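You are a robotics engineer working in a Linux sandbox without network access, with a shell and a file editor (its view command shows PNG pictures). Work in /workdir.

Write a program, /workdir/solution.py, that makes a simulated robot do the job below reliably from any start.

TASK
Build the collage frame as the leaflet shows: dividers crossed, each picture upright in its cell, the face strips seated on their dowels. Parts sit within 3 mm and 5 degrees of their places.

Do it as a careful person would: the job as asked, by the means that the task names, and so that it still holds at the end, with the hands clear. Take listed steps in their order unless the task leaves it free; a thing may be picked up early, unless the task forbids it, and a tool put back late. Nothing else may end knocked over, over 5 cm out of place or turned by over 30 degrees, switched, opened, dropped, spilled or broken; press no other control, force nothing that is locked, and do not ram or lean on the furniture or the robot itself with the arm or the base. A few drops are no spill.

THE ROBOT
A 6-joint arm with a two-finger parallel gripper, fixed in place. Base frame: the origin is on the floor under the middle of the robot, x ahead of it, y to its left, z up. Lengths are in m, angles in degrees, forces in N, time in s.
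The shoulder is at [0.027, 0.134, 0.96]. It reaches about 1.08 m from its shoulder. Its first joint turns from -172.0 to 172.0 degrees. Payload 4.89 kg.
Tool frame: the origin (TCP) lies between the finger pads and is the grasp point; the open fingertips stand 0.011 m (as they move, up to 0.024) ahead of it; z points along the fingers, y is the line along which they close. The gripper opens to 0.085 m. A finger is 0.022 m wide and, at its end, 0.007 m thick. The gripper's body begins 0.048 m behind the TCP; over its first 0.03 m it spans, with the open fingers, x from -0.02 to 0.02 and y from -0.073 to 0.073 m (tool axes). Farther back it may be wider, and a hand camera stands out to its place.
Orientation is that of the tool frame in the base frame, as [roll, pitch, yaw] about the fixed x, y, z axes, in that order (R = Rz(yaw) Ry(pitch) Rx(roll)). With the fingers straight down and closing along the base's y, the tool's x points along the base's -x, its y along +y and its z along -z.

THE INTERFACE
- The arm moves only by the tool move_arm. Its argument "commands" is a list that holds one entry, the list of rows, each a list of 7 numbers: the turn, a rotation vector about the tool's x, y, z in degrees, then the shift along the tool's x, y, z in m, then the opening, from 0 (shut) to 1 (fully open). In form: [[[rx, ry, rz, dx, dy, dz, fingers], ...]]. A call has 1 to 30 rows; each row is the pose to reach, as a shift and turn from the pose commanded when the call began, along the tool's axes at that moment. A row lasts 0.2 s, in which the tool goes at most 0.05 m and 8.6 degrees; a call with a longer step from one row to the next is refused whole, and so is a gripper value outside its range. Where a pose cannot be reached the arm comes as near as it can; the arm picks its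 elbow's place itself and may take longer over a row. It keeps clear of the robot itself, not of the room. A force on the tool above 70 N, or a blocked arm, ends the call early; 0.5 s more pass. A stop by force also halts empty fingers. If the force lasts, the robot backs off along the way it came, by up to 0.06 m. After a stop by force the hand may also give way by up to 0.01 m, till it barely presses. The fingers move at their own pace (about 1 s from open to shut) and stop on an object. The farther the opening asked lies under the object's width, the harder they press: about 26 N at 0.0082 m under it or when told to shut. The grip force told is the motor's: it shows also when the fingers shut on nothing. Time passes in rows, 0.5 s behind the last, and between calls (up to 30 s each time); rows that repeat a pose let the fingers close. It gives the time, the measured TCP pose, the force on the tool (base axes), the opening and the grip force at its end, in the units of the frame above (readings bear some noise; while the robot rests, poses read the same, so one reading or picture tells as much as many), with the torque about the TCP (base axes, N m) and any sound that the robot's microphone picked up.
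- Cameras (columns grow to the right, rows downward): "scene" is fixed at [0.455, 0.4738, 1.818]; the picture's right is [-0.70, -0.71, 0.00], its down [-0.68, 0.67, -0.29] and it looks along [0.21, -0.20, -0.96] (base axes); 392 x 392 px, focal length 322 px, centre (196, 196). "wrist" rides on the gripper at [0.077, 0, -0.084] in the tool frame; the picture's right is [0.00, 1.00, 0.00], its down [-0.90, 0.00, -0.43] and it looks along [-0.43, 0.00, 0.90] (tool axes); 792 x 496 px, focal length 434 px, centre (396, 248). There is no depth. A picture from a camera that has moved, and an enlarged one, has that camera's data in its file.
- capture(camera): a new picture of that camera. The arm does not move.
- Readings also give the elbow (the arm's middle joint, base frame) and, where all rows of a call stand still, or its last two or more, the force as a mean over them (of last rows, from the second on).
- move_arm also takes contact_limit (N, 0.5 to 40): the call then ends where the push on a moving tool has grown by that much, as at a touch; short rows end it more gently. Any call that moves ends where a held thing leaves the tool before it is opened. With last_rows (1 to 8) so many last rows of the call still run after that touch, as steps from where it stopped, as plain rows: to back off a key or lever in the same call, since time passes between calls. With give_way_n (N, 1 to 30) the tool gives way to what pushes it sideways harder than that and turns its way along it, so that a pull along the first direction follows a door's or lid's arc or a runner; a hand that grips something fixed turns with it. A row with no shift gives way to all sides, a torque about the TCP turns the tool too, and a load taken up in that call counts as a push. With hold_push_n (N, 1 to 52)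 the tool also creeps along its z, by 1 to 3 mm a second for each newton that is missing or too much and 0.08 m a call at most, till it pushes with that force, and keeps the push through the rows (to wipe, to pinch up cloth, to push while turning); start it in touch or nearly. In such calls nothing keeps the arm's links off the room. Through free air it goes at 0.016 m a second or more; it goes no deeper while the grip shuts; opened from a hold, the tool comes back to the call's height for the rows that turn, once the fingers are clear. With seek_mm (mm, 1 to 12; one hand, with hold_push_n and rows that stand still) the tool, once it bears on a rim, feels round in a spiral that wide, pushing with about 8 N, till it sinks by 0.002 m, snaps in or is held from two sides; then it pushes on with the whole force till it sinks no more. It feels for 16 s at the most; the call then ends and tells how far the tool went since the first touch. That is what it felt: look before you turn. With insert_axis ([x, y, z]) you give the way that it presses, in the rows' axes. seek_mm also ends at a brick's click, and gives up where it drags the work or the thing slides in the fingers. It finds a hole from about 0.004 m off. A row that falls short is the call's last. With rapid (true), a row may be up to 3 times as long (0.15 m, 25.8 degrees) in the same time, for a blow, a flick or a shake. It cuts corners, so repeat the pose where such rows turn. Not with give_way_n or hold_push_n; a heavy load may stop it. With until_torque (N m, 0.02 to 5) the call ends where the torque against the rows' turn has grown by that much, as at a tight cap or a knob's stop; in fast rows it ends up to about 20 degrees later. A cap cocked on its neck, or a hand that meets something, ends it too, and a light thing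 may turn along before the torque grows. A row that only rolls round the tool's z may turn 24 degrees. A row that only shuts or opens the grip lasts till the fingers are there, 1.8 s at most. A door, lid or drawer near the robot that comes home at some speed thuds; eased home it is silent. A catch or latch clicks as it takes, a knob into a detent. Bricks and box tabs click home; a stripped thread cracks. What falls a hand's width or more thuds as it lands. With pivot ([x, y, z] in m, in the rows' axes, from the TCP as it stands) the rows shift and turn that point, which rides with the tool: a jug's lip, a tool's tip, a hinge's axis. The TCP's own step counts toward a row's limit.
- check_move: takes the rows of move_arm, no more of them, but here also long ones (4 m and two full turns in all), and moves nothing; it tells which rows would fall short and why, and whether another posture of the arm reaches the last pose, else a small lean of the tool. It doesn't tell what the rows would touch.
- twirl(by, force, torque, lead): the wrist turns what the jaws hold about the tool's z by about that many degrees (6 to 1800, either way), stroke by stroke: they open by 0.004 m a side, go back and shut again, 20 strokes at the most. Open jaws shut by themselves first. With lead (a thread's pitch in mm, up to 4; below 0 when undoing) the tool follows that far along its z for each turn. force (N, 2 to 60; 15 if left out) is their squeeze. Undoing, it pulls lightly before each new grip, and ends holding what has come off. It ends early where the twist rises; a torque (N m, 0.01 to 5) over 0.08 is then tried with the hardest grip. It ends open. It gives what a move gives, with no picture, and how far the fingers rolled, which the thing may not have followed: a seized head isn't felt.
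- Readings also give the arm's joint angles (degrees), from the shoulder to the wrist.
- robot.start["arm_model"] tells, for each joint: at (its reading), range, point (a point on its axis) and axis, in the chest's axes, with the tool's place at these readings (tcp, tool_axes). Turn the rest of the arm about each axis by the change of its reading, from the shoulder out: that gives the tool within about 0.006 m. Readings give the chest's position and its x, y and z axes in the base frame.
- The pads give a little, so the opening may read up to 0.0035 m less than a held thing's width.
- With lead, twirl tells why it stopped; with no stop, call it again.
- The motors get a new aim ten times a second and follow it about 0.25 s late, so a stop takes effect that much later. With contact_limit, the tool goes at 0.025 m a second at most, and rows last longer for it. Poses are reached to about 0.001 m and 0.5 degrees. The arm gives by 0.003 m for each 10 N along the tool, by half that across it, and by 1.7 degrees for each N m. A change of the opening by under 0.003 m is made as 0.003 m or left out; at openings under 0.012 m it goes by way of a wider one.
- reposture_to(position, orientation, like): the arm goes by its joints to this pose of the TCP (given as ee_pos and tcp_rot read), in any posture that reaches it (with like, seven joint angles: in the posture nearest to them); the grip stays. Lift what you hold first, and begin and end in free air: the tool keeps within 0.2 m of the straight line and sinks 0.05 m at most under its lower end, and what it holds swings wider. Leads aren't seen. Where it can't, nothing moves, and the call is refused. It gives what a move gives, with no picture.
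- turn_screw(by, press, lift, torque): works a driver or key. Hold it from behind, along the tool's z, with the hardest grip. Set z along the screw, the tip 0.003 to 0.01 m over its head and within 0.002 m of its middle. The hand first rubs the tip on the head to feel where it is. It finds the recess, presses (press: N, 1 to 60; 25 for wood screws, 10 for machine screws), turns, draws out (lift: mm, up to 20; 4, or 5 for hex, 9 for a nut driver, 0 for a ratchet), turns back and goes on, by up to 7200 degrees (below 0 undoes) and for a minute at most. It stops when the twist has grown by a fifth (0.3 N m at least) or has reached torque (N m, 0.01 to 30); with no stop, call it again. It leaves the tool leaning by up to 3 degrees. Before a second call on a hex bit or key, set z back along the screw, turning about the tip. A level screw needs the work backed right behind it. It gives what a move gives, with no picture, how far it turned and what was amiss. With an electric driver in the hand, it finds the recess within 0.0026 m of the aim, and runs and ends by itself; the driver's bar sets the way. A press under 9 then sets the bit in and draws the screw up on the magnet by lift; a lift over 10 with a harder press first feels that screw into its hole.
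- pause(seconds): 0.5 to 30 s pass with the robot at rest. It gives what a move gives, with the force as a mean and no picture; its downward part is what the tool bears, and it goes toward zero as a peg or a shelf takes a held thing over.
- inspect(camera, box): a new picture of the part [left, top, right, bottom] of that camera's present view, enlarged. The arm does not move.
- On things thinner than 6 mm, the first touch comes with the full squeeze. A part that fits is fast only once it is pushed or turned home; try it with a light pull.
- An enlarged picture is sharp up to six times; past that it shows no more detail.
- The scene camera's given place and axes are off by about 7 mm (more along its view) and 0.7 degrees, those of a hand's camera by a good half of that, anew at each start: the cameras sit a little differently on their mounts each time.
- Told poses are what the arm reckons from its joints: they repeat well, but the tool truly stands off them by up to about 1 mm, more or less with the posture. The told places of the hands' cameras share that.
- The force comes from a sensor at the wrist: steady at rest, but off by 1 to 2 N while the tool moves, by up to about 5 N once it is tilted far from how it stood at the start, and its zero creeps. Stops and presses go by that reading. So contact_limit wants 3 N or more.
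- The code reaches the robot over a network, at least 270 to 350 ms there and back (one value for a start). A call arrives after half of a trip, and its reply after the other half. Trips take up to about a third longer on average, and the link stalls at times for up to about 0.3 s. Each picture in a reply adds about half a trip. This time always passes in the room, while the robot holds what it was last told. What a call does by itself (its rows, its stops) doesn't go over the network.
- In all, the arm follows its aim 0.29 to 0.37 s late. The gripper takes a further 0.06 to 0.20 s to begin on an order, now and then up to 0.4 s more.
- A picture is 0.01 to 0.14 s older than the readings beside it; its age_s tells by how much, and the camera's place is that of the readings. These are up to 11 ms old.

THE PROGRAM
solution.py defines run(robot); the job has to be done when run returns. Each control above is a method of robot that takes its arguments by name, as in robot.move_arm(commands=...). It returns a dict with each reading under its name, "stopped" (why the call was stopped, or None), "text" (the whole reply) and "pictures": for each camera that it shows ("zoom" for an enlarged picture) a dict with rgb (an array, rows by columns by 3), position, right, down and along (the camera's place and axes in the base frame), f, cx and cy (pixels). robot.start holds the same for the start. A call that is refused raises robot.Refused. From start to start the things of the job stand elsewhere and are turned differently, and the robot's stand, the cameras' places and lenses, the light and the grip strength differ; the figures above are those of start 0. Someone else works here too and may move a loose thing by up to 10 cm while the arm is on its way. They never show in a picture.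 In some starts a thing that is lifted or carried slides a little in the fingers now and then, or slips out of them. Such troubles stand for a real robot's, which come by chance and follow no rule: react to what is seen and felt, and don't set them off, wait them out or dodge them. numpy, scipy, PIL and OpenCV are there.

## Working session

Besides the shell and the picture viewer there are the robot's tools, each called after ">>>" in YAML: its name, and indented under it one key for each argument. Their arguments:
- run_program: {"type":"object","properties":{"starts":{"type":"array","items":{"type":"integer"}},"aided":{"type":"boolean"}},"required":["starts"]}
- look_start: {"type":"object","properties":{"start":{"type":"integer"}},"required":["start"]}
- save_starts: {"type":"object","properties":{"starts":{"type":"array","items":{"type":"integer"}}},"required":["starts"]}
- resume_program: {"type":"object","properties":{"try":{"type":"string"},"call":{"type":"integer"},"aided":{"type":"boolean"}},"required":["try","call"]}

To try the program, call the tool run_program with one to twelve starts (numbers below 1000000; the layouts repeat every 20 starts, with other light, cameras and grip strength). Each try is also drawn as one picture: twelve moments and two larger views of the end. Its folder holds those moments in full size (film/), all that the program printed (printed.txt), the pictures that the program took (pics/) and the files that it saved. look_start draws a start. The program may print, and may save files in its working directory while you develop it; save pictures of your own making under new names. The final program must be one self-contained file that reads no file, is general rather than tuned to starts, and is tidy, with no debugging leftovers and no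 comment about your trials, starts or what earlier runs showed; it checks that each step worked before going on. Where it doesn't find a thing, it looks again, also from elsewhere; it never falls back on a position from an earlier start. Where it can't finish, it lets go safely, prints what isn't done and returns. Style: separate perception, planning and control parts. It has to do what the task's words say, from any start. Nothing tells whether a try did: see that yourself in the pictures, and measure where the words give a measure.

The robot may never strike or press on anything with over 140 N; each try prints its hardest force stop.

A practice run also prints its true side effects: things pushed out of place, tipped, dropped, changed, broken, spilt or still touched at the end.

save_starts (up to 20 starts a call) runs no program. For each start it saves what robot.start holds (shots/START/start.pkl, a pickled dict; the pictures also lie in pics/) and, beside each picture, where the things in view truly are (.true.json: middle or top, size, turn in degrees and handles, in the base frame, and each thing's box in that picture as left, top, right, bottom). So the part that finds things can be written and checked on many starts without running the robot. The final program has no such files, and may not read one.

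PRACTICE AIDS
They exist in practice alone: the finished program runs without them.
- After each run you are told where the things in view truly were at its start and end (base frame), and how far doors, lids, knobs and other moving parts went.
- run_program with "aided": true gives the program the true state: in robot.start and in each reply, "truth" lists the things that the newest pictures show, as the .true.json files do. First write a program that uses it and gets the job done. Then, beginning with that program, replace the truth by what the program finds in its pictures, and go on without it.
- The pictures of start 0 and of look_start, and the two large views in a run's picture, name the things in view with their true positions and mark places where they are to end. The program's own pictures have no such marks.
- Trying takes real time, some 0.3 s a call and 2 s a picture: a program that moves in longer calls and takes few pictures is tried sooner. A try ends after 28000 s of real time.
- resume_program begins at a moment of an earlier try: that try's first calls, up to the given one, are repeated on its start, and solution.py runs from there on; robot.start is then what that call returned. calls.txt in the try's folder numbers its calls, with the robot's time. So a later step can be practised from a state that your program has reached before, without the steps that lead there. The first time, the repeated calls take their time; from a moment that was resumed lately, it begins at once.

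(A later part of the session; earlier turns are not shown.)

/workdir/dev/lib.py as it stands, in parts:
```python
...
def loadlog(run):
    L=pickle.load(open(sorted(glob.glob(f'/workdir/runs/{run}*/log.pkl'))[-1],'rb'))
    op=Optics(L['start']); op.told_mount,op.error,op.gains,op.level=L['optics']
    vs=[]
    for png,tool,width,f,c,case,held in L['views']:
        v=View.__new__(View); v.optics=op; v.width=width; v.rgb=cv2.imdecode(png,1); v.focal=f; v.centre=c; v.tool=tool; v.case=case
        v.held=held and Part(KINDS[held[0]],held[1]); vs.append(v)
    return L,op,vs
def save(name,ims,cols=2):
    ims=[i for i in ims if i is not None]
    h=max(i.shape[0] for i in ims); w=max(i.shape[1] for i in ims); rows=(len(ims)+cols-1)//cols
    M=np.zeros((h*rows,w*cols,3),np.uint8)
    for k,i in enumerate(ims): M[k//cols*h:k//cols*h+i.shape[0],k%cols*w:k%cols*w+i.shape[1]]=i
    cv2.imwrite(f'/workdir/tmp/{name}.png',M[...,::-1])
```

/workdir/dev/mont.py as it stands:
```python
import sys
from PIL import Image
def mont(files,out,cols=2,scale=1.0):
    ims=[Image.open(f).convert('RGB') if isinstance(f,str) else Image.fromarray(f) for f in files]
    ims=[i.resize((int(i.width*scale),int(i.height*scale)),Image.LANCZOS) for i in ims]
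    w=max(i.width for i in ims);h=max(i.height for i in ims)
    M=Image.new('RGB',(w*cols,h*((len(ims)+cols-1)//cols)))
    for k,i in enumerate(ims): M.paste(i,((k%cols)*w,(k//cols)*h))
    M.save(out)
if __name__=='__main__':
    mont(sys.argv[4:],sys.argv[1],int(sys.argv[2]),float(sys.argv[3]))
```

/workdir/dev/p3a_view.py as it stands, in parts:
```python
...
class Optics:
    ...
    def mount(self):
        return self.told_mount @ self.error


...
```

```bash
cd /workdir/dev; cat p6_job.py p7_build.py d_log.py lib.py ev.py
```

```text
# ======================================================================================
# Control: looking about
# ======================================================================================

BENCH_GUESS = shift(0.72, 0.17, 0.769)      # only tells where to look first
SEARCH = [(0.04, 0.0), (0.04, 0.25), (0.04, -0.25), (-0.12, 0.12), (-0.12, -0.12), (0.04, 0.5), (0.04, -0.5)]
CALIBRATION = [(0.0, 0.13, 0.29, 0, 10), (0.08, 0.0, 0.27, 90, 20), (0.0, 0.0, 0.25, 160, 0), (0.0, 0.0, 0.23, 0, 32),
               (0.0, -0.13, 0.29, 0, 10), (-0.11, 0.0, 0.28, -100, 15)]
SURVEY = ([(-0.13, y, 0, 5) for y in (-0.38, -0.14, 0.14, 0.40)] + [(0.07, y, 0, 12) for y in (0.45, 0.22, -0.20, -0.40)]
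          + [(x, y, heading, 15) for x, y, heading in ((-0.10, -0.42, -80), (0.0, -0.25, -80), (-0.12, -0.08, -80),
                                                       (-0.12, 0.12, 80), (0.0, 0.28, 80), (-0.10, 0.42, 80), (0.0, 0.52, 70))])
AROUND = [(-0.05, 0.0, 0, -5), (0.05, 0.0, 0, 25), (0.0, 0.06, 70, 22), (0.0, -0.06, -70, 22)]


class Scout:
    """Carries the hand camera about and keeps the picture of the bench up to date."""

    def __init__(self, robot):
        self.arm, self.optics, self.bench = Arm(robot), Optics(robot.start), Bench(BENCH_GUESS)
        self.planner = GraspPlanner(robot.start, self.optics, self.bench)
        self.held = None    # the part in the hand, with its pose in the tool's axes

    def travel(self, goal):
        points = hand_points(max(self.arm.width, self.arm.opening), self.held)
        path = self.planner.route(self.arm.aim, goal, points)
        if path is None:
            raise Mishap("found no free way for the arm")
        stopped = self.arm.follow(path + [goal])
        if stopped:
            raise Mishap(f"the arm was stopped on its way ({stopped})")

    def look(self):
        return View(self.arm.picture(), self.optics, self.arm.tool, self.arm.width)

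    def look_at(self, sights):
        """Views of (point, distance, heading, tilt), as far as they can be reached."""
        views = []
        for sight in sights:
            tool = self.planner.viewpoint(*sight)
            if tool is not None and self.planner.route(self.arm.aim, tool, hand_points(self.arm.opening)):
                self.travel(tool)
                views.append(self.look())
        return views

    def locate_case(self):
        """Finds the case and calibrates the hand camera on it."""
        for distance, (x, y) in itertools.product((0.5, 0.42), SEARCH):
            self.bench.case = BENCH_GUESS
            for view in self.look_at([(BENCH_GUESS[:3, 3] + (x, y, 0), distance, 0, 12)]):
                rough = find_case(view, BENCH_GUESS[2, 3])
                if rough is not None:
                    self.bench.case = rough
                    views = self.look_at([(apply(rough, (x, y, 0)), *sight) for x, y, *sight in CALIBRATION])
                    case = calibrate(self.optics, views, rough)
                    if case is not None:
                        self.bench.case = case
                        return views
        raise Mishap("the frame's case was not found")

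    def survey(self, swing=0):
        sights = [(apply(self.bench.case, (x, y, MAT)), 0.35, heading + swing, tilt) for x, y, heading, tilt in SURVEY]
        return self.look_at(sights)

    def take_stock(self, views):
        find_bars(views, self.bench)
        find_blocks(views, self.bench)

    def look_closely(self, p, distance=0.22):
        """Views of a part at p from two sides, with its length across the picture."""
        outward = heading_of(p[:3, 3] - self.planner.kinematics.base)
        heading = outward + (heading_of(p[:3, 0]) - outward) % 180 - 90
        return self.look_at([(p[:3, 3], distance, heading, tilt) for tilt in (-12, 32)])

    def search_around(self, point):
        """Looks anew at everything near a point, and for whatever is missing there."""
        outward = heading_of(point - self.planner.kinematics.base)
        views = self.look_at([(point + (x, y, 0), 0.3, outward + heading, tilt) for x, y, heading, tilt in AROUND])
        for part in [part for part in self.bench.loose if np.linalg.norm(part.pose[:3, 3] - point) < 0.16]:
            self.update(part, find_again(facing(views, part.kind, part.pose, 4), part, self.bench))
        self.take_stock(views)

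    def update(self, part, seen):
        """Replaces what was known of a part by what was seen of it, which may be nothing."""
        self.bench.loose = [other for other in self.bench.loose
                            if other is not part and not (seen and seen.picture and other.picture is seen.picture)]
        if seen:
            self.bench.loose.append(seen)

    def awkwardness(self, part):
        """What lies on the frame has to go first; what is hemmed in or has to be turned over goes last."""
        on_frame = np.all(np.abs(apply(inverse(self.bench.case), part.pose[:3, 3])[:2]) < (0.11, 0.13))
        return -1.0 if on_frame else self.planner.difficulty(part) + (part.merit < GOOD_FIT + 0.15) / 2

    def find(self, place):
        """A part for this place, measured from close by. Looks further and further if need be."""
        for attempt in range(5):
            part = min(filter(place.takes, self.bench.loose), key=self.awkwardness, default=None)
            if part is None:
                self.take_stock(self.survey(swing=25 * (attempt % 3 - 1)))
                continue
            seen = find_again(self.look_closely(part.pose), part, self.bench)
            self.update(part, seen)
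            if seen and place.takes(seen):
                return seen
            self.search_around(part.pose[:3, 3])
        raise Mishap(f"no {place.name} was found")


# ======================================================================================
# Control: handling the parts
# ======================================================================================

# Where to aim (mm along and across the part, degrees) when it has not gone in at the first try.
NUDGES = [(0, 0, 0), (0, 0, 0), (0.5, 0, 0), (-0.5, 0, 0), (0, 0.35, 0), (0, -0.35, 0), (0, 0, 0.2), (0, 0, -0.2), (1, 0, 0), (-1, 0, 0)]


def height_above(kind, p, seat):
    """How far the highest corner of a part at p is above where it would be in its seat."""
    return (apply(p, kind.shape.corners) - apply(seat, kind.shape.corners))[:, 2].max()


def misfit(kind, p, seat):
    """How far the underside of a part at p lies beside its seat, in units of what is good enough."""
    ends = np.array([(x, 0, -1) for x in both(1)]) * kind.size / 2
    if kind.family == "strip":
        ends = np.array([(x, DOWEL_Y * MM, -(9 + DOWEL_LENGTH) * MM) for x in kind.marks])
    return np.max(np.abs(apply(inverse(seat) @ p, ends) - ends)[:, :2] / (0.3 * MM, 0.24 * MM))


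class Handler(Scout):
    """Picks parts up, turns them over and puts them down."""

    @property
    def carried(self):
        """The held part, with its pose in the base frame."""
        return replace(self.held, pose=self.arm.tool @ self.held.pose)

    def check_hold(self):
        """Measures how the part sits in the fingers. Returns the view."""
        view = self.look()
        fit = track_held(view, self.held)
        if fit.quality < 0.45:
            raise Mishap(f"the {self.held.name} is not in the fingers as it should be")
        self.held.pose = inverse(view.tool) @ fit.pose
        return view

    def check_picture(self, view):
        """Makes sure that a block in the fingers shows the picture that it was taken for, and the right way up."""
        part, doubt = read_block([view], self.carried.pose) or (None, 0.0)
        if doubt < -1.0 and (part.picture is not self.held.picture or gap(part.pose, self.carried.pose)[1] > 90):
            self.held = replace(part, pose=inverse(view.tool) @ part.pose)
            raise Mishap("the block in the fingers is not what it was taken for")

    def check_lying(self, part):
        """Makes sure that the part still lies where it was seen, and measures it once more."""
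        fit = track_part(self.look(), part, self.bench.solids(part))
        if fit.quality < 0.4 or gap(fit.pose, part.pose)[0] > 3 * MM:
            raise Mishap(f"the {part.name} has moved")
        part.pose = fit.pose

    def pick(self, part, grasp, deeper=0.0):
        arm = self.arm
        self.travel(part.pose @ grasp.hold @ shift(z=-APPROACH))
        arm.set_opening(grasp.opening)
        self.check_lying(part)
        tool = part.pose @ grasp.hold
        arm.settle(tool @ shift(z=-APPROACH))
        if arm.feel(tool @ shift(z=deeper), limit=4.0) and gap(arm.tool, tool)[0] > 2 * MM:
            raise Mishap(f"the fingers met something on their way to the {part.name}")
        if not arm.close_on(grasp.width):
            raise Mishap(f"the fingers did not close on the {part.name}")
        self.bench.loose.remove(part)
        self.held = replace(part, pose=inverse(grasp.hold))
        arm.move(raised(arm.aim, 0.025), step=0.006)

    def release(self):
        """Lets go and draws the fingers back."""
        self.held = None
        self.arm.set_opening(min(self.arm.width + RELEASE, FULL_OPENING))
        self.arm.move(self.arm.aim @ shift(z=-0.03), step=0.008)

    def lower(self, spot, deeper=0.0):
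        """Brings the held part down to this pose, or till it touches."""
        tool = spot @ inverse(self.held.pose)
        self.travel(raised(tool, 0.02))
        self.arm.feel(raised(tool, -deeper), limit=5.0, step=0.0025)

    def put_down(self, spot):
        self.lower(spot, deeper=3 * MM if lean_of(spot[:3, 2]) < 1 else 0.0)
        self.bench.loose.append(self.carried)
        self.release()

    def parking(self, place):
        """A spot at which to put the held part down as it is held, if possible upright."""
        part, obstacles = self.carried, self.bench.obstacles()
        grasp = Grasp(inverse(self.held.pose), self.arm.width, self.arm.width + RELEASE, 0.0)
        for stance in sorted(STOPOVERS[part.kind.family], key=lambda s: lean_of(-(s @ grasp.hold)[:3, 2]) // 30)[:3]:
            spot = self.planner.parking(part, place, grasp, self.planner.free_spots(part, stance, obstacles), obstacles)
            if spot is not None:
                return spot
        raise Mishap(f"found no room to put the {part.name} down")

    def stand_up(self, part, place, grasp):
        """Takes a flat divider by its edges, lets it topple onto a pad, grips its faces and stands it on the mat."""
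        arm, kind = self.arm, part.kind
        self.pick(part, grasp, deeper=1.5 * MM)
        view = self.look()
        self.held.pose = max((self.held.pose, self.held.pose @ turn(X, 180)), key=lambda p: marks_support([view], kind, view.tool @ p, ()))
        path = self.planner.upswing(self.held)
        if path is None:
            raise Mishap(f"found no room to turn the {part.name}")
        self.travel(path[0])
        arm.follow(path)
        for _ in range(2):
            arm.set_opening(0.022)
            toppled = arm.close_on(kind.size[1])
            if toppled or not arm.spans(kind.size[2]):
                break
        arm.follow(path[::-1])
        if not toppled:
            arm.close_on(kind.size[2])
            raise Mishap(f"the {part.name} did not topple in the fingers")
        self.held.pose = inverse(make_hold(kind, -Z, Y, 0.013, 0.0, 0.0))
        self.lower(self.parking(place), deeper=4 * MM)
        arm.set_opening(kind.size[1] + RELEASE)
        arm.close_on(kind.size[1])
        self.bench.loose.append(self.carried)
        self.release()

    def slide(self, part, tool, move):
        """Draws a part along under the shut fingers."""
        arm = self.arm
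        self.travel(raised(tool, APPROACH))
        self.check_lying(part)
        arm.set_opening(0.0)
        if not arm.feel(raised(tool, -0.005), limit=4.0):
            raise Mishap(f"the fingers did not meet the {part.name}")
        arm.follow(straight(arm.aim, shift(*move) @ arm.aim, 0.0015), hold_push_n=6.0)
        part.pose = shift(*move) @ part.pose
        arm.move(raised(arm.aim, APPROACH), step=0.008)

    def free_hand(self, place):
        """Puts down whatever is in the fingers, and takes the hand up."""
        if self.held and self.arm.grip:
            try:
                self.arm.move(raised(self.arm.aim, 0.02), step=0.006)
                self.put_down(self.parking(place))
            except Mishap:
                if self.arm.grip:
                    self.arm.feel(raised(self.arm.aim, self.bench.case[2, 3] + TABLE - self.arm.aim[2, 3]), step=0.005)
        self.release()
        self.arm.move(self.planner.aloft(self.arm.aim, hand_points(FULL_OPENING)))
        self.arm.set_opening(FULL_OPENING)


# ======================================================================================
# Control: building
# ======================================================================================

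TRIES = 9   # for each place; turning a part over takes some of them


class Builder(Handler):
    """Takes the parts one by one and puts them in their places."""

    def measure_case(self, views, in_front):
        fit = track_case(views, self.bench.case, [solid for part in self.bench.parts() + [in_front] for solid in part.solids])
        if fit.quality > 0.5 and fit.matched > 40:
            self.bench.case = fit.pose

    def level_on_rim(self, beside):
        """Presses the held divider on the rim beside its slots, which levels it and tells how deep it is held."""
        arm, on_rim = self.arm, raised(beside, -FLOOR)
        if not arm.feel(raised(on_rim, -0.005) @ inverse(self.held.pose), limit=7.0, step=0.0025):
            raise Mishap(f"the {self.held.name} did not meet the rim")
        self.held.pose = inverse(arm.tool) @ raised(arm.tool @ self.held.pose, (on_rim - arm.tool @ self.held.pose)[2, 3])
        arm.move(raised(arm.aim, 0.01), step=0.005)

    def insert(self, place, seat):
        """Lines the held part up over its seat and lowers it in."""
        arm, kind, handling = self.arm, place.kind, HANDLING[place.kind.family]
        hover, aside = handling.hover * MM, shift(y=-handling.aside * MM)
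        for x, y, yaw in NUDGES:
            self.travel(raised(self.bench.case @ seat @ aside, hover + 0.009) @ inverse(self.held.pose))
            if kind.family == "divider":
                self.level_on_rim(self.bench.case @ seat @ aside)
            self.measure_case([self.check_hold()], self.carried)
            hold, target = inverse(self.held.pose), self.bench.case @ seat @ shift(x * MM, y * MM) @ turn(Z, yaw)
            release = self.planner.release_height(kind, seat, hold, arm.grip, self.bench.obstacles())
            if release is None:
                break
            if not arm.line_up(raised(target, hover) @ hold, lambda tool: misfit(kind, tool @ self.held.pose, target)):
                via = [shift(*target[:3, :3] @ (0, y * MM, z * MM - hover)) @ arm.aim for y, z in handling.via]
                arm.feel(raised(arm.aim, release - hover), limit=6.0, step=0.002, via=via)
            if height_above(kind, arm.tool @ self.held.pose, target) < (handling.let_go + 1.5) * MM:
                return self.release()
            arm.move(raised(arm.aim, hover + 0.009 - (arm.tool @ self.held.pose - target)[2, 3]), step=0.006)
        raise Mishap(f"the {place.name} did not go in")

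    def press(self, place):
        """Pushes a part home with the shut fingers."""
        arm, kind, target = self.arm, place.kind, self.bench.target(place)
        spots = {"divider": [(x, 0) for x in both(0.055)], "block": [(0, 0)]}.get(kind.family)
        arm.set_opening(0.0)
        obstacles = self.bench.obstacles()
        for x, y in spots or [(x, DOWEL_Y * MM) for x in kind.marks]:
            top = shift(*apply(target, (x, y, kind.size[2] / 2)))
            tools = [top @ hand_turn(heading_of(target[:3, 0]) + way) @ shift(z=-fingertip(0)) for way in (0, 180, 90, 270)]
            tools = [tool for tool in tools if self.planner.room(raised(tool, 0.012), hand_points(0), obstacles) > 0]
            for tool in sorted(tools, key=lambda t: gap(t, arm.tool)[1])[:1]:
                self.travel(raised(tool, 0.018))
                arm.feel(raised(tool, -0.012), limit=12.0 if spots else 30.0, step=0.003)
                arm.move(raised(tool, 0.03))

    def seat_height(self, place):
        """Looks how far the part stands above its seat; infinite if it is not there."""
        self.arm.set_opening(FULL_OPENING)
        views = self.look_closely(self.bench.target(place))
        self.measure_case(views, Part(place.kind, self.bench.target(place)))
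        target = self.bench.target(place)
        fit = track_seated(views, Part(place.kind, target), self.bench.solids())
        beside = np.linalg.norm((fit.pose - target)[:2, 3])
        return height_above(place.kind, fit.pose, target) if fit.quality > 0.4 and beside < 3 * MM else np.inf

    def confirm(self, place):
        """Checks that the part is home, and presses it if it is not quite."""
        height = self.seat_height(place)
        if 1.5 * MM < height < 0.012:
            self.press(place)
            height = self.seat_height(place)
        place.filled = height < 2.4 * MM
        if not place.filled:
            self.bench.loose.append(Part(place.kind, self.bench.target(place), place.picture))
            raise Mishap(f"the {place.name} is not seated")

    def advance(self, place):
        """Gets a part into this place, or else into a stance from which that can be done."""
        self.arm.set_opening(FULL_OPENING)
        part = self.find(place)
        if any(np.less(gap(part.pose, self.bench.case @ seat), (2.5 * MM, 4)).all() for seat in seats_of(place)):
            self.bench.loose.remove(part)
            return self.confirm(place)
        obstacles = self.bench.obstacles(part)
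        if plan := self.planner.direct_grasp(part, place, obstacles):
            self.pick(part, plan[0])
            view = self.check_hold()
            if place.picture:
                self.check_picture(view)
            self.insert(place, plan[1])
            self.confirm(place)
        elif grasp := self.planner.edge_grasp(part, obstacles):
            self.stand_up(part, place, grasp)
        elif plan := self.planner.detour(part, place, obstacles):
            self.pick(part, plan[0])
            self.put_down(plan[1])
        elif plan := self.planner.slide_out(part, obstacles):
            self.slide(part, *plan)
        else:
            raise Mishap(f"found no way to take the {part.name}")

    def recover(self, place):
        """Frees the hand and looks at what has become of the things around it."""
        spot = self.arm.tool[:3, 3] + 0.02 * self.arm.tool[:3, 2]
        self.free_hand(place)
        self.search_around(np.r_[spot[:2], self.bench.case[2, 3] + FLOOR])

    def do_step(self, places):
        """Fills the places of one step of the leaflet. Returns whether they are all filled."""
        tries = dict.fromkeys(places, 0)

        def order(place):
            return tries[place] // 5, min(map(self.awkwardness, filter(place.takes, self.bench.loose)), default=99)

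        while waiting := [place for place in places if not place.filled and tries[place] < TRIES]:
            place = min(waiting, key=order)
            tries[place] += 1
            try:
                self.advance(place)
            except Mishap as mishap:
                print(f"{place.name}: {mishap}")
                with suppress(Mishap):
                    self.recover(place)
        return all(place.filled for place in places)

    def build(self):
        views = self.locate_case()
        self.take_stock(views + self.survey())
        for _, places in itertools.groupby(self.bench.places, key=lambda place: place.step):
            if not self.do_step(list(places)):
                break

    def finish(self):
        """Takes the hand well clear of the bench and tells what is left undone."""
        undone = [place for place in self.bench.places if not place.filled]
        with suppress(Mishap):
            self.free_hand(undone[0] if undone else None)
            self.travel(shift(*self.bench.case[:3, 3] + (-0.2, 0, 0.25)) @ hand_turn())
        print("Not done: " + ", ".join(place.name for place in undone) if undone else "The frame is built.")


def run(robot):
    builder = Builder(robot)
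    try:
        builder.build()
    except Mishap as mishap:
        print(mishap)
    finally:
        builder.finish()
# ---- dev hooks
import pickle, time, traceback
_LOG={'views':[],'events':[]}
_T=[0.0]; _N=[0]
def _say(*a):
    line=f'[{_N[0]} {_T[0]:.0f}s] '+' '.join(str(x) for x in a); _LOG['events'].append(line); open('events.txt','a').write(line+'\n')
def _tw(t): return np.r_[t[:3]*1e3,np.degrees(t[3:])].round(2).tolist()
def _wrap(owner,name,after):
    get=(lambda: owner[name]) if isinstance(owner,dict) else (lambda: getattr(owner,name))
    f=get()
    def g(*a,**k):
        r=f(*a,**k); after(r,*a,**k); return r
    if isinstance(owner,dict): owner[name]=g
    else: setattr(owner,name,g)
_G=globals(); _B=[None]
def _c(p): return _tw(to_twist(inverse(_B[0].bench.case)@p))
def _note(r,s,reply):
    _T[0]=reply['time_s']; _N[0]+=1
    if reply.get('stopped') and 'as much as was asked' not in reply['stopped']: _say('   stopped:',reply['stopped'][:50],reply['force'])
    if 'sound' in reply and reply['sound']: _say('   sound',reply['sound'])
_wrap(Arm,'note',_note)
_TR=[[]]
def _pic(s):
    r=s.robot.capture(camera='wrist'); _N[0]+=1; _TR[0]=r.get('truth',[]); return r['pictures']['wrist']
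Arm.picture=_pic
def _true(p):
    if not _TR[0]: return ''
    t=min(_TR[0],key=lambda t:np.linalg.norm(p[:3,3]-t['centre'])); e=(t['centre']-p[:3,3])*1e3
    return 'TRUE d%s dyaw %.1f tilt %s/%.1f'%(e.round(1).tolist(),(t['yaw']-heading_of(p[:3,0])+90)%180-90,t['tilt'],lean_of(p[:3,2])) if np.linalg.norm(e)<40 else 'TRUE none'
_lu=Arm.line_up
def _l(s,goal,m):
    M=[]; r=_lu(s,goal,lambda t:(M.append(round(float(m(t)),1)),m(t))[1]); _say('  line_up',r,M); return r
Arm.line_up=_l
def _look(r,s): r.n=len(_LOG['views']); _LOG['views'].append((cv2.imencode('.png',r.rgb)[1],r.tool,r.width,r.focal,r.centre,s.bench.case.copy(),s.held and (s.held.kind.name,s.held.pose.copy())))
_wrap(Scout,'look',_look)
_wrap(_G,'track_held',lambda r,v,h:_say('  held v%d q%.2f'%(v.n,r.quality),_tw(to_twist(inverse(v.tool)@r.pose@inverse(h.pose))),'w%.1f'%(v.width*1e3),'at',_c(r.pose)[:3],_true(r.pose)))
_wrap(_G,'track_part',lambda r,v,p,o:_say('  lying v%d q%.2f'%(v.n,r.quality),_tw(to_twist(inverse(p.pose)@r.pose))))
_wrap(_G,'track_case',lambda r,v,c,o:_say('  case v%d q%.2f'%(v[0].n,r.quality),_tw(to_twist(inverse(c)@r.pose))))
_wrap(_G,'find_again',lambda r,v,p,b:_say(' again',p.name,[x.n for x in v],r and (r.name,round(float(r.merit),2),_c(r.pose),_true(r.pose))))
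_wrap(_G,'height_above',lambda r,*a:_say('  height %.1f'%(r*1e3)))
_wrap(Scout,'take_stock',lambda r,s,v:_say('stock',len(s.bench.loose),'missing',[p.name for p in s.bench.missing()]))
#_wrap(Arm,'settle',lambda r,s,g,**k:_say('  settle',_tw(np.r_[(s.tool-g)[:3,3],to_twist(inverse(g)@s.tool)[3:]])))
_wrap(Arm,'feel',lambda r,s,g,**k:_say('  feel',r,((s.tool-g)[:3,3]*1e3).round(1).tolist(),s.force.tolist()))
_wrap(GraspPlanner,'detour',lambda r,*a:_say(' detour',r and (round(r[0].cost,1),_c(r[1]))))
_wrap(GraspPlanner,'slide_out',lambda r,*a:_say(' slide',r and (r[1]*1e3).round(0).tolist()))
_wrap(GraspPlanner,'upswing',lambda r,s,h:_say(' upswing',r and _c(r[-1]),h.pose[1,2].round(1)))
_wrap(Builder,'stand_up',lambda r,*a:_say(' STOOD'))
_wrap(Builder,'put_down',lambda r,s,p:_say(' PUT',_c(p)))
_pick=Builder.pick
def _p(s,part,g,**k): _say('PICK',part.name,'cost %.1f'%g.cost,'open %.0f'%(g.opening*1e3),_tw(to_twist(g.hold@inverse(DOWN)))); return _pick(s,part,g,**k)
Builder.pick=_p
_wrap(Builder,'level_on_rim',lambda r,s,b:_say('  levelled',_tw(to_twist(s.held.pose))[:3]))
_wrap(_G,'track_seated',lambda r,v,p,o:_say('  seat v%d q%.2f'%(v[0].n,r.quality),_tw(to_twist(inverse(p.pose)@r.pose)),_true(r.pose)))
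_wrap(Builder,'confirm',lambda r,s,p:_say('SEATED',p.name))
_wrap(Arm,'close_on',lambda r,s,w:r or _say('  close',r,s.width))
_wrap(Builder,'press',lambda r,s,p:_say(' PRESSED'))
_mi=Mishap.__init__
def _m(s,*a): _mi(s,*a); _say('MISHAP',*a)
Mishap.__init__=_m
_bi=Builder.__init__
def _b(s,robot): _bi(s,robot); _B[0]=s
Builder.__init__=_b
_run=run
def run(robot):
    t0=time.time()
    try: _run(robot)
    except Exception: _say(traceback.format_exc()); print(traceback.format_exc()[-100:])
    b=_B[0]; o=b.optics; _LOG['optics']=(o.told_mount,o.error,o.gains,o.level); _LOG['start']={k:v for k,v in robot.start.items()}
    _LOG['filled']=[p.filled for p in b.bench.places]; _LOG['loose']=[(p.kind.name,p.pose,p.picture and p.picture.name) for p in b.bench.loose]; _LOG['case']=b.bench.case
    pickle.dump(_LOG,open('log.pkl','wb'))
    print('filled',sum(_LOG['filled']),'mishaps',sum('MISHAP' in e for e in _LOG['events']),'real %.0f'%(time.time()-t0))
import glob,pickle,sys,os,time
for f in sorted(glob.glob('/workdir/dev/p[0-9]*.py')): exec(compile(open(f).read(),f,'exec'))
sys.path.insert(0,'/workdir/dev')
from mont import mont
np.set_printoptions(precision=4,suppress=True,linewidth=160)
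def load(s):
    o=pickle.load(open(sorted(glob.glob(f'/workdir/runs/0[01][0189]_start{s}/out.pkl'))[-1],'rb'))
    op=Optics(o['start']); V=lambda k:[View(p,op,told_camera(p)@inverse(op.told_mount),.085) for p in o[k]]
    rough=find_case(V('search')[0],.769)
    case=calibrate(op,V('cal')+([V('survey')[k] for k in (1,2,10,11)] if len(o['survey'])==15 and len(o['cal'])==5 else []),rough if rough is not None else shift(*o['F']))
    return o,op,rough,case,V('cal'),V('survey')
def draw(view,items,zoom=3,box=None,pad=25):
    """items: (shape,pose,style[,others]) -> enlarged crop with traced points (green matched / red not)"""
    P=np.vstack([view.project(apply(i[1],i[0].corners)) for i in items])
    l,t=np.maximum(P.min(0)-pad,0).astype(int); r,b=np.minimum(P.max(0)+pad,view.rgb.shape[1::-1]).astype(int)
    if box is not None: l,t,r,b=box
    if r-l<10 or b-t<10: return None
    im=cv2.resize(np.ascontiguousarray(view.rgb[t:b,l:r]),None,fx=zoom,fy=zoom,interpolation=cv2.INTER_CUBIC)
    for it in items:
        line=trace(view,it[0],it[1],it[2],it[3] if len(it)>3 else ())
        if not len(line.local): continue
        off,w=find_edges(view,it[2],line,2)
        for p,o_,w_ in zip(line.pixels,off,w):
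            c=(0,255,0) if w_>.5 and abs(o_)<1.2 else (255,0,0) if w_<=.5 else (255,0,255)
            cv2.circle(im,tuple((((p-[l,t])+.5)*zoom*8-4).astype(int)),8,c,-1,shift=3)
    return im
KINDS={k.name:k for k in (LONG_DIVIDER,SHORT_DIVIDER,LONG_STRIP,SHORT_STRIP,BLOCK)}
def loadlog(run):
    L=pickle.load(open(sorted(glob.glob(f'/workdir/runs/{run}*/log.pkl'))[-1],'rb'))
    op=Optics(L['start']); op.told_mount,op.error,op.gains,op.level=L['optics']
    vs=[]
    for png,tool,width,f,c,case,held in L['views']:
        v=View.__new__(View); v.optics=op; v.width=width; v.rgb=cv2.imdecode(png,1); v.focal=f; v.centre=c; v.tool=tool; v.case=case
        v.held=held and Part(KINDS[held[0]],held[1]); vs.append(v)
    return L,op,vs
def save(name,ims,cols=2):
    ims=[i for i in ims if i is not None]
    h=max(i.shape[0] for i in ims); w=max(i.shape[1] for i in ims); rows=(len(ims)+cols-1)//cols
    M=np.zeros((h*rows,w*cols,3),np.uint8)
    for k,i in enumerate(ims): M[k//cols*h:k//cols*h+i.shape[0],k%cols*w:k%cols*w+i.shape[1]]=i
    cv2.imwrite(f'/workdir/tmp/{name}.png',M[...,::-1])
#!/usr/bin/env python3
"""short digest of a run's events: dev/ev.py 021 [start]"""
import sys,glob,re
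for d in sorted(glob.glob(f'/workdir/runs/{sys.argv[1]}_start{sys.argv[2] if len(sys.argv)>2 else "*"}')):
    E=open(d+'/events.txt').read().splitlines(); out=[]; touches=0
    for k,e in enumerate(E):
        m=re.search(r'height (\S+)',e)
        if m and 'feel True' in E[k-1] and float(m[1])>3.5: touches+=1
        if re.search(r'MISHAP|PRESSED|STOOD|slide|detour|Traceback|Error|sound|stock .*missing \[.+\]|again .* None$',e): out.append(re.sub(r'np.float64','',e)[:130])
        if 'SEATED' in e:
            if touches: out.append(f'{e} after {touches} touches')
            touches=0
    print('==',d.split('/')[-1],'seated',sum('SEATED' in e for e in E),E[-1][:14]); print('\n'.join(out[:int(sys.argv[3]) if len(sys.argv)>3 else 24]))
```

```bash
cd /workdir; python3 dev/ev.py 021 '*' 60; cat dev/t_held.py; cat tmp/ed.py; nproc; free -g
```

```text
== 021_start11 seated 16 [1311 3113s] s
[108 258s] SEATED long divider after 4 touches
[143 337s] SEATED long divider after 1 touches
[177 413s] SEATED short divider after 1 touches
[215 503s] SEATED short divider after 1 touches
[324 755s]  PRESSED
[399 926s] SEATED red picture after 2 touches
[448 1035s] MISHAP the brown picture did not go in
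[490 1117s] SEATED brown picture after 1 touches
[616 1444s] MISHAP the long face strip did not go in
[657 1541s] SEATED long face strip after 10 touches
[687 1613s] SEATED short face strip after 1 touches
[715 1681s]  detour ((5.0), [0.0, 356.0, 7.24, 0.0, 151.81, 96.71])
[731 1727s]  again long face strip [177, 178] None
[739 1742s] stock 0 missing ['long face strip']
[773 1819s]  detour ((0.0), [0.0, 308.0, 5.12, 0.0, 37.42, 176.07])
[788 1860s]  again long face strip [201, 202] None
[796 1877s] stock 0 missing ['long face strip']
[830 1955s]  detour ((0.0), [0.0, 308.0, 5.12, 0.0, 37.42, 176.07])
[833 1963s] MISHAP the long face strip has moved
[845 1986s]  again long face strip [227, 225, 226, 228] None
[845 1986s] stock 0 missing ['long face strip']
[880 2067s]  detour ((0.0), [0.0, 308.0, 5.12, 0.0, 37.42, 176.07])
[966 2293s] MISHAP the long face strip did not go in
[994 2360s] MISHAP the part slipped out of the fingers
[1091 2593s] MISHAP the long face strip did not go in
[1195 2840s] MISHAP the long face strip did not go in
[1293 3068s] MISHAP the long face strip did not go in
== 021_start12 seated 17 [647 1409s] SE
[136 303s]  detour None
[136 303s]  slide [-0.0, 12.0, 0.0]
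[160 373s] MISHAP the short divider did not topple in the fingers
[172 395s] stock 13 missing ['short divider']
[207 465s]  detour ((6.4), [-93.0, -240.0, -13.0, 0.0, 0.0, 0.0])
[276 618s] SEATED short divider after 3 touches
[284 632s] MISHAP the blue picture has moved
[296 653s]  again blue picture [89, 87, 88, 86] None
[524 1125s]  PRESSED
[587 1269s] SEATED long face strip after 1 touches
[642 1400s]  PRESSED
== 021_start16 seated 17 [824 1960s] SE
[89 219s] MISHAP the long divider did not topple in the fingers
[124 301s]  STOOD
[135 328s] MISHAP the part slipped out of the fingers
[191 453s] SEATED long divider after 2 touches
[223 524s]  detour ((1.5), [-117.0, -180.0, -18.0, -41.77, -100.84, 100.84])
[228 544s] MISHAP the fingers did not close on the short divider
[250 591s] MISHAP the fingers did not close on the short divider
[267 624s]  detour ((2.0), [-117.0, -180.0, -18.0, -41.77, -100.84, 100.84])
[300 715s]  STOOD
[419 986s] MISHAP the part slipped out of the fingers
[459 1072s]  PRESSED
[591 1356s]  PRESSED
[702 1660s] MISHAP the long face strip did not go in
[745 1763s] SEATED long face strip after 10 touches
== 021_start3 seated 17 [871 2059s] SE
[119 278s] MISHAP the part slipped out of the fingers
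[143 330s] MISHAP the part slipped out of the fingers
[189 434s] SEATED short divider after 1 touches
[251 575s] MISHAP the part slipped out of the fingers
[294 668s] MISHAP the part slipped out of the fingers
[402 898s] MISHAP the part slipped out of the fingers
[495 1100s]  PRESSED
[535 1192s] SEATED long face strip after 1 touches
[548 1221s] MISHAP the part slipped out of the fingers
[619 1397s]  detour ((0.0), [-0.0, 380.0, 5.12, 0.0, 37.42, 176.07])
[634 1442s]  again long face strip [185, 186] None
[649 1480s] MISHAP the long face strip has moved
[661 1503s]  again long face strip [196, 195, 197, 194] None
[754 1757s] MISHAP the long face strip did not go in
[871 2059s] SEATED long face strip after 19 touches
exec(open('/workdir/dev/lib.py').read())
import re
run=sys.argv[1]; L,op,V=loadlog(run); R={}
prev=None
for e in L['events']:
    m=re.search(r'held v(\d+) .* at (\[.*?\]) TRUE d(\[.*?\]) dyaw (\S+) tilt (\d+)',e)
    if not m: continue
    v=V[int(m[1])]; true=apply(v.case,np.array(eval(m[2]))*MM)+np.array(eval(m[3]))*MM
    if v.held.kind.family=='divider': continue
    f=track_held(v,v.held); c=apply(f.pose,[0,0,-.0045 if v.held.kind.family=='strip' else 0])
    R.setdefault(v.held.kind.name,[]).append(np.r_[(true-c)@v.tool[:3,:3]*1e3,int(m[5])-lean_of(f.pose[:3,2]),f.quality])
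for k,r in R.items(): print(k,len(r),'mean',np.mean(r,0).round(2),'sd',np.std(r,0).round(2))
if len(sys.argv)>2: print(np.round(R['long face strip'],1))
def sub(f,a,b,n=1):
    p='/workdir/dev/'+f; s=open(p).read(); assert s.count(a)>=1,(f,a); assert n==0 or s.count(a)==n,(f,a,s.count(a)); open(p,'w').write(s.replace(a,b))
def between(f,a,b,new):
    p='/workdir/dev/'+f; s=open(p).read(); i=s.index(a); j=s.index(b,i) if b else len(s); open(p,'w').write(s[:i]+new+s[j:])
2
               total        used        free      shared  buff/cache   available
Mem:               3           0           3           0           0           3
Swap:              0           0           0
```

```bash
cd /workdir; grep -n "" runs/021_start3/events.txt | sed -n '/\[66[0-9] /,$p' | cut -c1-190 | head -70
```

```text
302:[661 1503s]  again long face strip [196, 195, 197, 194] None
303:[661 1503s] stock 1 missing []
304:[666 1519s]  again long face strip [198, 199] ('long face strip', 0.87, [-3.54, 279.63, -0.39, -0.38, 1.72, -170.88], 'TRUE d[-0.2, 0.4, -5.3] dyaw -0.1 tilt 0/1.2')
305:[666 1519s] PICK long face strip cost 0.0 open 44 [34.0, 0.0, 20.29, 0.0, 0.0, 180.0]
306:[669 1526s]   lying v200 q0.74 [0.69, 0.17, 0.08, 0.06, 0.03, -0.21]
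307:[671 1532s]   feel False [-0.2, 0.1, -0.1] [0.1, 0.4, 0.3]
308:[674 1536s]   held v201 q0.89 [-0.36, 0.08, -1.45, 0.03, 0.18, -0.17] w29.9 at [-4.34, 279.2, 25.45] TRUE d[0.7, -0.2, -6.2] dyaw 0.1 tilt 0/1.1
309:[676 1541s]   held v202 q0.78 [-4.37, 0.01, 0.84, -0.03, 3.81, 0.05] w29.9 at [-119.67, 2.31, 35.52] TRUE d[0.2, -2.4, -5.7] dyaw 0.1 tilt 3/3.9
310:[676 1541s]   case v202 q0.83 [-0.26, -0.33, 0.02, 0.0, -0.0, -0.01]
311:[680 1555s]   line_up False [1.8, 2.2, 2.6, 0.8]
312:[681 1559s]   feel True [-0.5, 0.2, 10.2] [-1.1, 0.7, 0.2]
313:[681 1559s]   height 12.0
314:[684 1563s]   held v203 q0.78 [0.07, 0.01, 0.14, -0.02, -0.22, 0.04] w29.9 at [-119.82, -0.43, 38.87] TRUE d[-0.3, -2.3, -6.1] dyaw -0.3 tilt 0/0.3
315:[684 1563s]   case v203 q0.83 [-0.29, -0.69, 0.49, -0.0, 0.02, -0.04]
316:[689 1580s]   line_up False [3.3, 2.9, 2.7, 1.3, 1.1]
317:[690 1584s]   feel True [-0.2, 0.3, 9.4] [-1.1, 1.0, 0.7]
318:[690 1584s]   height 10.1
319:[693 1588s]   held v204 q0.77 [-0.02, 0.0, -0.0, -0.01, -0.02, 0.02] w29.9 at [-119.67, -0.06, 39.03] TRUE d[-0.2, -2.1, -6.8] dyaw -0.0 tilt 0/0.2
320:[693 1588s]   case v204 q0.82 [0.19, -0.05, 0.36, -0.0, 0.01, 0.21]
321:[696 1599s]   line_up False [1.9, 2.4, 1.0]
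322:[697 1603s]   feel True [-0.4, 0.4, 9.0] [-1.9, 0.9, 0.6]
323:[697 1603s]   height 9.8
324:[700 1607s]   held v205 q0.77 [-0.14, -0.0, 0.01, -0.01, 0.16, 0.03] w29.9 at [-119.63, -0.57, 39.14] TRUE d[0.5, -2.1, -6.3] dyaw -0.1 tilt 0/0.1
325:[700 1607s]   case v205 q0.84 [0.07, -0.32, 0.13, 0.0, 0.0, 0.07]
326:[701 1611s]   line_up False [1.0]
327:[702 1615s]   feel True [-0.2, 0.2, 9.1] [-1.1, 0.4, 1.1]
328:[702 1615s]   height 9.6
329:[705 1619s]   held v206 q0.78 [-0.08, -0.0, -0.02, -0.01, 0.06, 0.01] w29.9 at [-119.39, -0.46, 38.48] TRUE d[0.2, -2.7, -6.8] dyaw -0.4 tilt 0/0.4
330:[705 1619s]   case v206 q0.82 [0.23, -0.03, 0.07, 0.0, 0.0, -0.01]
331:[711 1639s]   line_up False [1.6, 3.4, 1.8, 2.4, 1.6, 0.9]
332:[712 1643s]   feel True [-1.0, 0.8, 8.8] [-1.4, 0.6, 0.4]
333:[712 1643s]   height 9.3
334:[715 1647s]   held v207 q0.76 [-0.01, -0.0, -0.0, -0.01, 0.06, 0.0] w29.9 at [-119.09, -0.53, 38.93] TRUE d[-0.3, -2.6, -6.3] dyaw -0.3 tilt 0/0.2
335:[715 1647s]   case v207 q0.88 [0.06, -0.09, -0.08, 0.0, -0.0, 0.03]
336:[722 1671s]   line_up False [1.4, 3.9, 1.8, 1.7, 1.4, 1.6, 1.2]
337:[723 1675s]   feel True [-0.4, 0.7, 8.9] [-1.2, 0.5, 0.5]
338:[723 1675s]   height 9.7
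339:[726 1679s]   held v208 q0.76 [-0.07, -0.0, 0.01, -0.01, 0.12, 0.0] w29.9 at [-119.24, -0.88, 38.76] TRUE d[-0.2, -2.1, -6.0] dyaw -0.2 tilt 1/0.3
340:[726 1679s]   case v208 q0.85 [-0.24, -0.03, -0.03, 0.0, -0.0, 0.02]
341:[731 1696s]   line_up False [3.6, 3.4, 1.4, 2.7, 0.8]
342:[732 1700s]   feel True [-0.6, 0.4, 9.1] [-2.3, 3.0, 1.9]
343:[732 1700s]   height 9.9
344:[735 1704s]   held v209 q0.76 [-0.12, -0.0, 0.02, -0.01, 0.16, 0.0] w29.9 at [-119.86, -0.37, 38.71] TRUE d[-0.3, -2.6, -5.9] dyaw -0.4 tilt 0/0.6
345:[735 1704s]   case v209 q0.84 [0.02, 0.11, -0.03, -0.0, -0.0, -0.09]
346:[742 1728s]   line_up False [4.4, 3.4, 1.7, 2.5, 1.5, 2.6, 0.2]
347:[743 1732s]   feel True [-0.2, 0.2, 9.0] [-1.5, 1.1, 0.5]
348:[743 1732s]   height 9.6
349:[746 1736s]   held v210 q0.76 [-0.11, -0.0, -0.02, -0.01, 0.19, 0.01] w29.9 at [-119.92, -0.02, 38.84] TRUE d[-0.3, -2.2, -6.1] dyaw 0.1 tilt 0/0.1
350:[746 1736s]   case v210 q0.82 [-0.09, -0.32, 0.07, 0.0, 0.0, 0.01]
351:[747 1740s]   line_up False [0.8]
352:[748 1743s]   feel True [-2.5, -0.1, 13.8] [-0.6, -0.2, 3.0]
353:[748 1743s]   height 15.3
354:[751 1746s]   held v211 q0.75 [-1.89, 0.01, -0.13, -0.01, 2.5, 0.05] w29.9 at [-120.39, 0.44, 37.41] TRUE d[0.2, -3.4, -5.7] dyaw -0.1 tilt 3/2.5
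355:[751 1746s]   case v211 q0.87 [0.07, -0.04, -0.06, 0.0, -0.0, 0.01]
356:[752 1750s]   line_up False [0.3]
357:[753 1755s]   feel True [-0.7, 0.7, 7.6] [-2.3, 2.4, 1.1]
358:[753 1755s]   height 9.6
359:[754 1757s] MISHAP the long face strip did not go in
360:[757 1766s]   feel True [-0.7, -0.3, 3.2] [-0.9, -0.1, 0.9]
361:[759 1770s]  PUT [0.0, 200.0, 0.0, 0.0, 0.0, 180.0]
362:[771 1793s] stock 1 missing []
363:[776 1805s]  again long face strip [216, 217] ('long face strip', 0.92, [-4.6, 200.11, -1.21, -0.19, 2.17, -179.43], 'TRUE d[-0.2, -0.3, -5.4] dyaw 0.3 tilt 0/1.4')
364:[776 1805s] PICK long face strip cost 0.0 open 44 [34.0, 0.0, 20.29, 0.0, 0.0, 180.0]
365:[779 1812s]   lying v218 q0.80 [0.99, -0.17, 0.08, 0.08, -0.02, -0.18]
366:[782 1819s]   feel False [0.4, -0.1, 0.4] [-0.2, -0.1, 0.6]
367:[785 1824s]   held v219 q0.88 [-0.26, 0.09, -1.62, 0.03, 0.31, -0.09] w29.9 at [-5.3, 200.3, 25.0] TRUE d[0.6, -0.5, -5.6] dyaw -0.4 tilt 0/1.4
368:[787 1829s]   held v220 q0.79 [-1.91, 0.04, -0.32, -0.03, -0.31, -0.04] w29.9 at [-120.27, 2.3, 39.82] TRUE d[0.1, -1.2, -6.0] dyaw -0.3 tilt 2/0.4
369:[787 1829s]   case v220 q0.80 [0.04, 0.23, -0.08, 0.0, -0.0, 0.01]
370:[789 1836s]   line_up False [1.7, 1.0]
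371:[790 1840s]   feel True [-0.2, 0.1, 9.0] [-0.5, 0.1, 0.1]
```

```bash
cd /workdir; cat > tmp/a.py <<'E'
exec(open('/workdir/dev/lib.py').read())
L,op,V=loadlog('021_start3')
ims=[V[k].rgb for k in (201,203)]
save('a',ims,1)
print(op.mount)
E
python3 tmp/a.py
```

```text
[[-0.0035 -0.9024 -0.4309  0.0775]
 [ 1.     -0.0022 -0.0036 -0.0021]
 [ 0.0023 -0.4309  0.9024 -0.0855]
 [ 0.      0.      0.      1.    ]]
```

View /workdir/tmp/a.png

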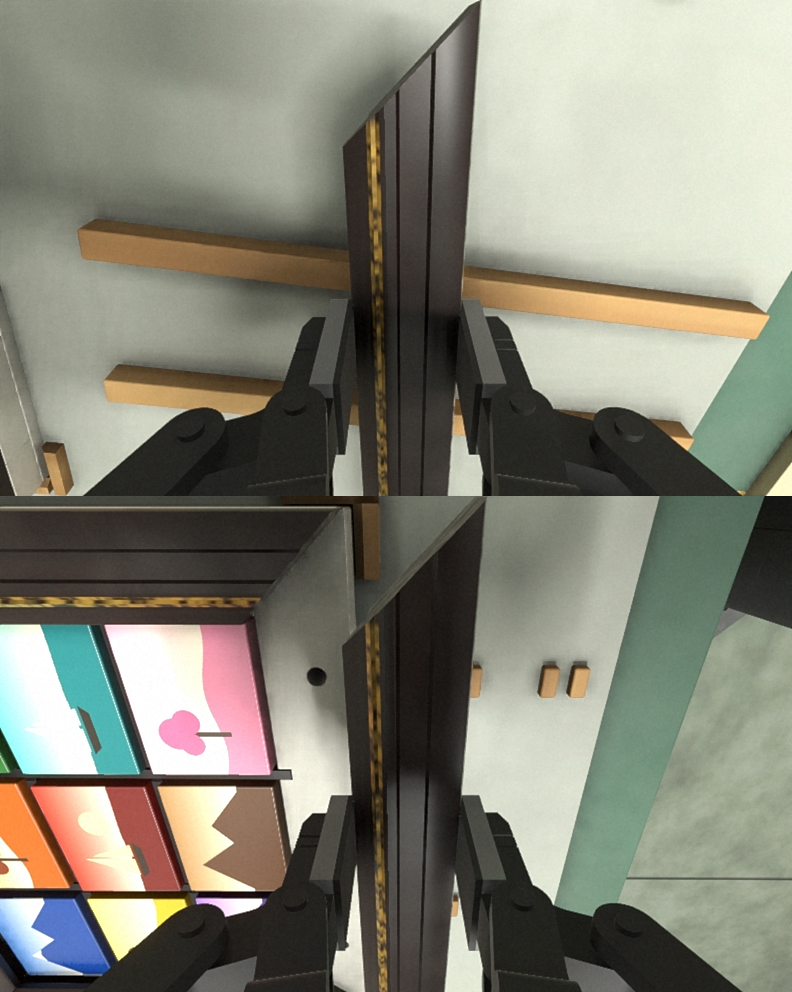

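```bash
cd /workdir; cp -r dev tmp/dev_021; cat > tmp/a.py <<'E'
exec(open('/workdir/dev/lib.py').read())
ims=[]
for run,ks in (('021_start3',(201,203)),('021_start16',None),('021_start11',None),('021_start12',None)):
    L,op,V=loadlog(run)
    held=[k for k,v in enumerate(V) if v.held and v.held.kind.family=='strip']
    print(run,held,op.mount[:3,3])
    for k in ks or (held[0],held[1]):
        ims.append(cv2.resize(np.ascontiguousarray(np.clip((V[k].rgb[0:200,320:520]/255.)**.6*255,0,255).astype(np.uint8)),None,fx=2,fy=2,interpolation=cv2.INTER_CUBIC))
save('a',ims,4)
E
python3 tmp/a.py
```

```text
021_start3 [155, 156, 157, 163, 171, 172, 178, 179, 201, 202, 203, 204, 205, 206, 207, 208, 209, 210, 211, 219, 220, 221, 222, 223, 224, 225, 226, 227, 228, 229] [ 0.0775 -0.0021 -0.0855]
021_start16 [170, 171, 172, 173, 174, 175, 176, 177, 178, 179, 180, 188, 189, 195, 196, 202, 203, 209, 210] [ 0.0787  0.0021 -0.0839]
021_start11 [137, 138, 139, 140, 141, 142, 143, 144, 145, 146, 147, 155, 156, 162, 163, 164, 170, 171, 250, 251, 252, 253, 254, 255, 256, 257, 258, 259, 260, 275, 276, 277, 278, 279, 280, 281, 282, 283, 284, 285, 293, 294, 295, 296, 297, 298, 299, 300, 301, 302, 303, 311, 312, 313, 314, 315, 316, 317, 318, 319, 320, 321] [ 0.0801  0.0046 -0.0934]
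021_start12 [158, 159, 165, 166, 167, 173, 174, 180, 181] [ 0.0808  0.0019 -0.0907]
```

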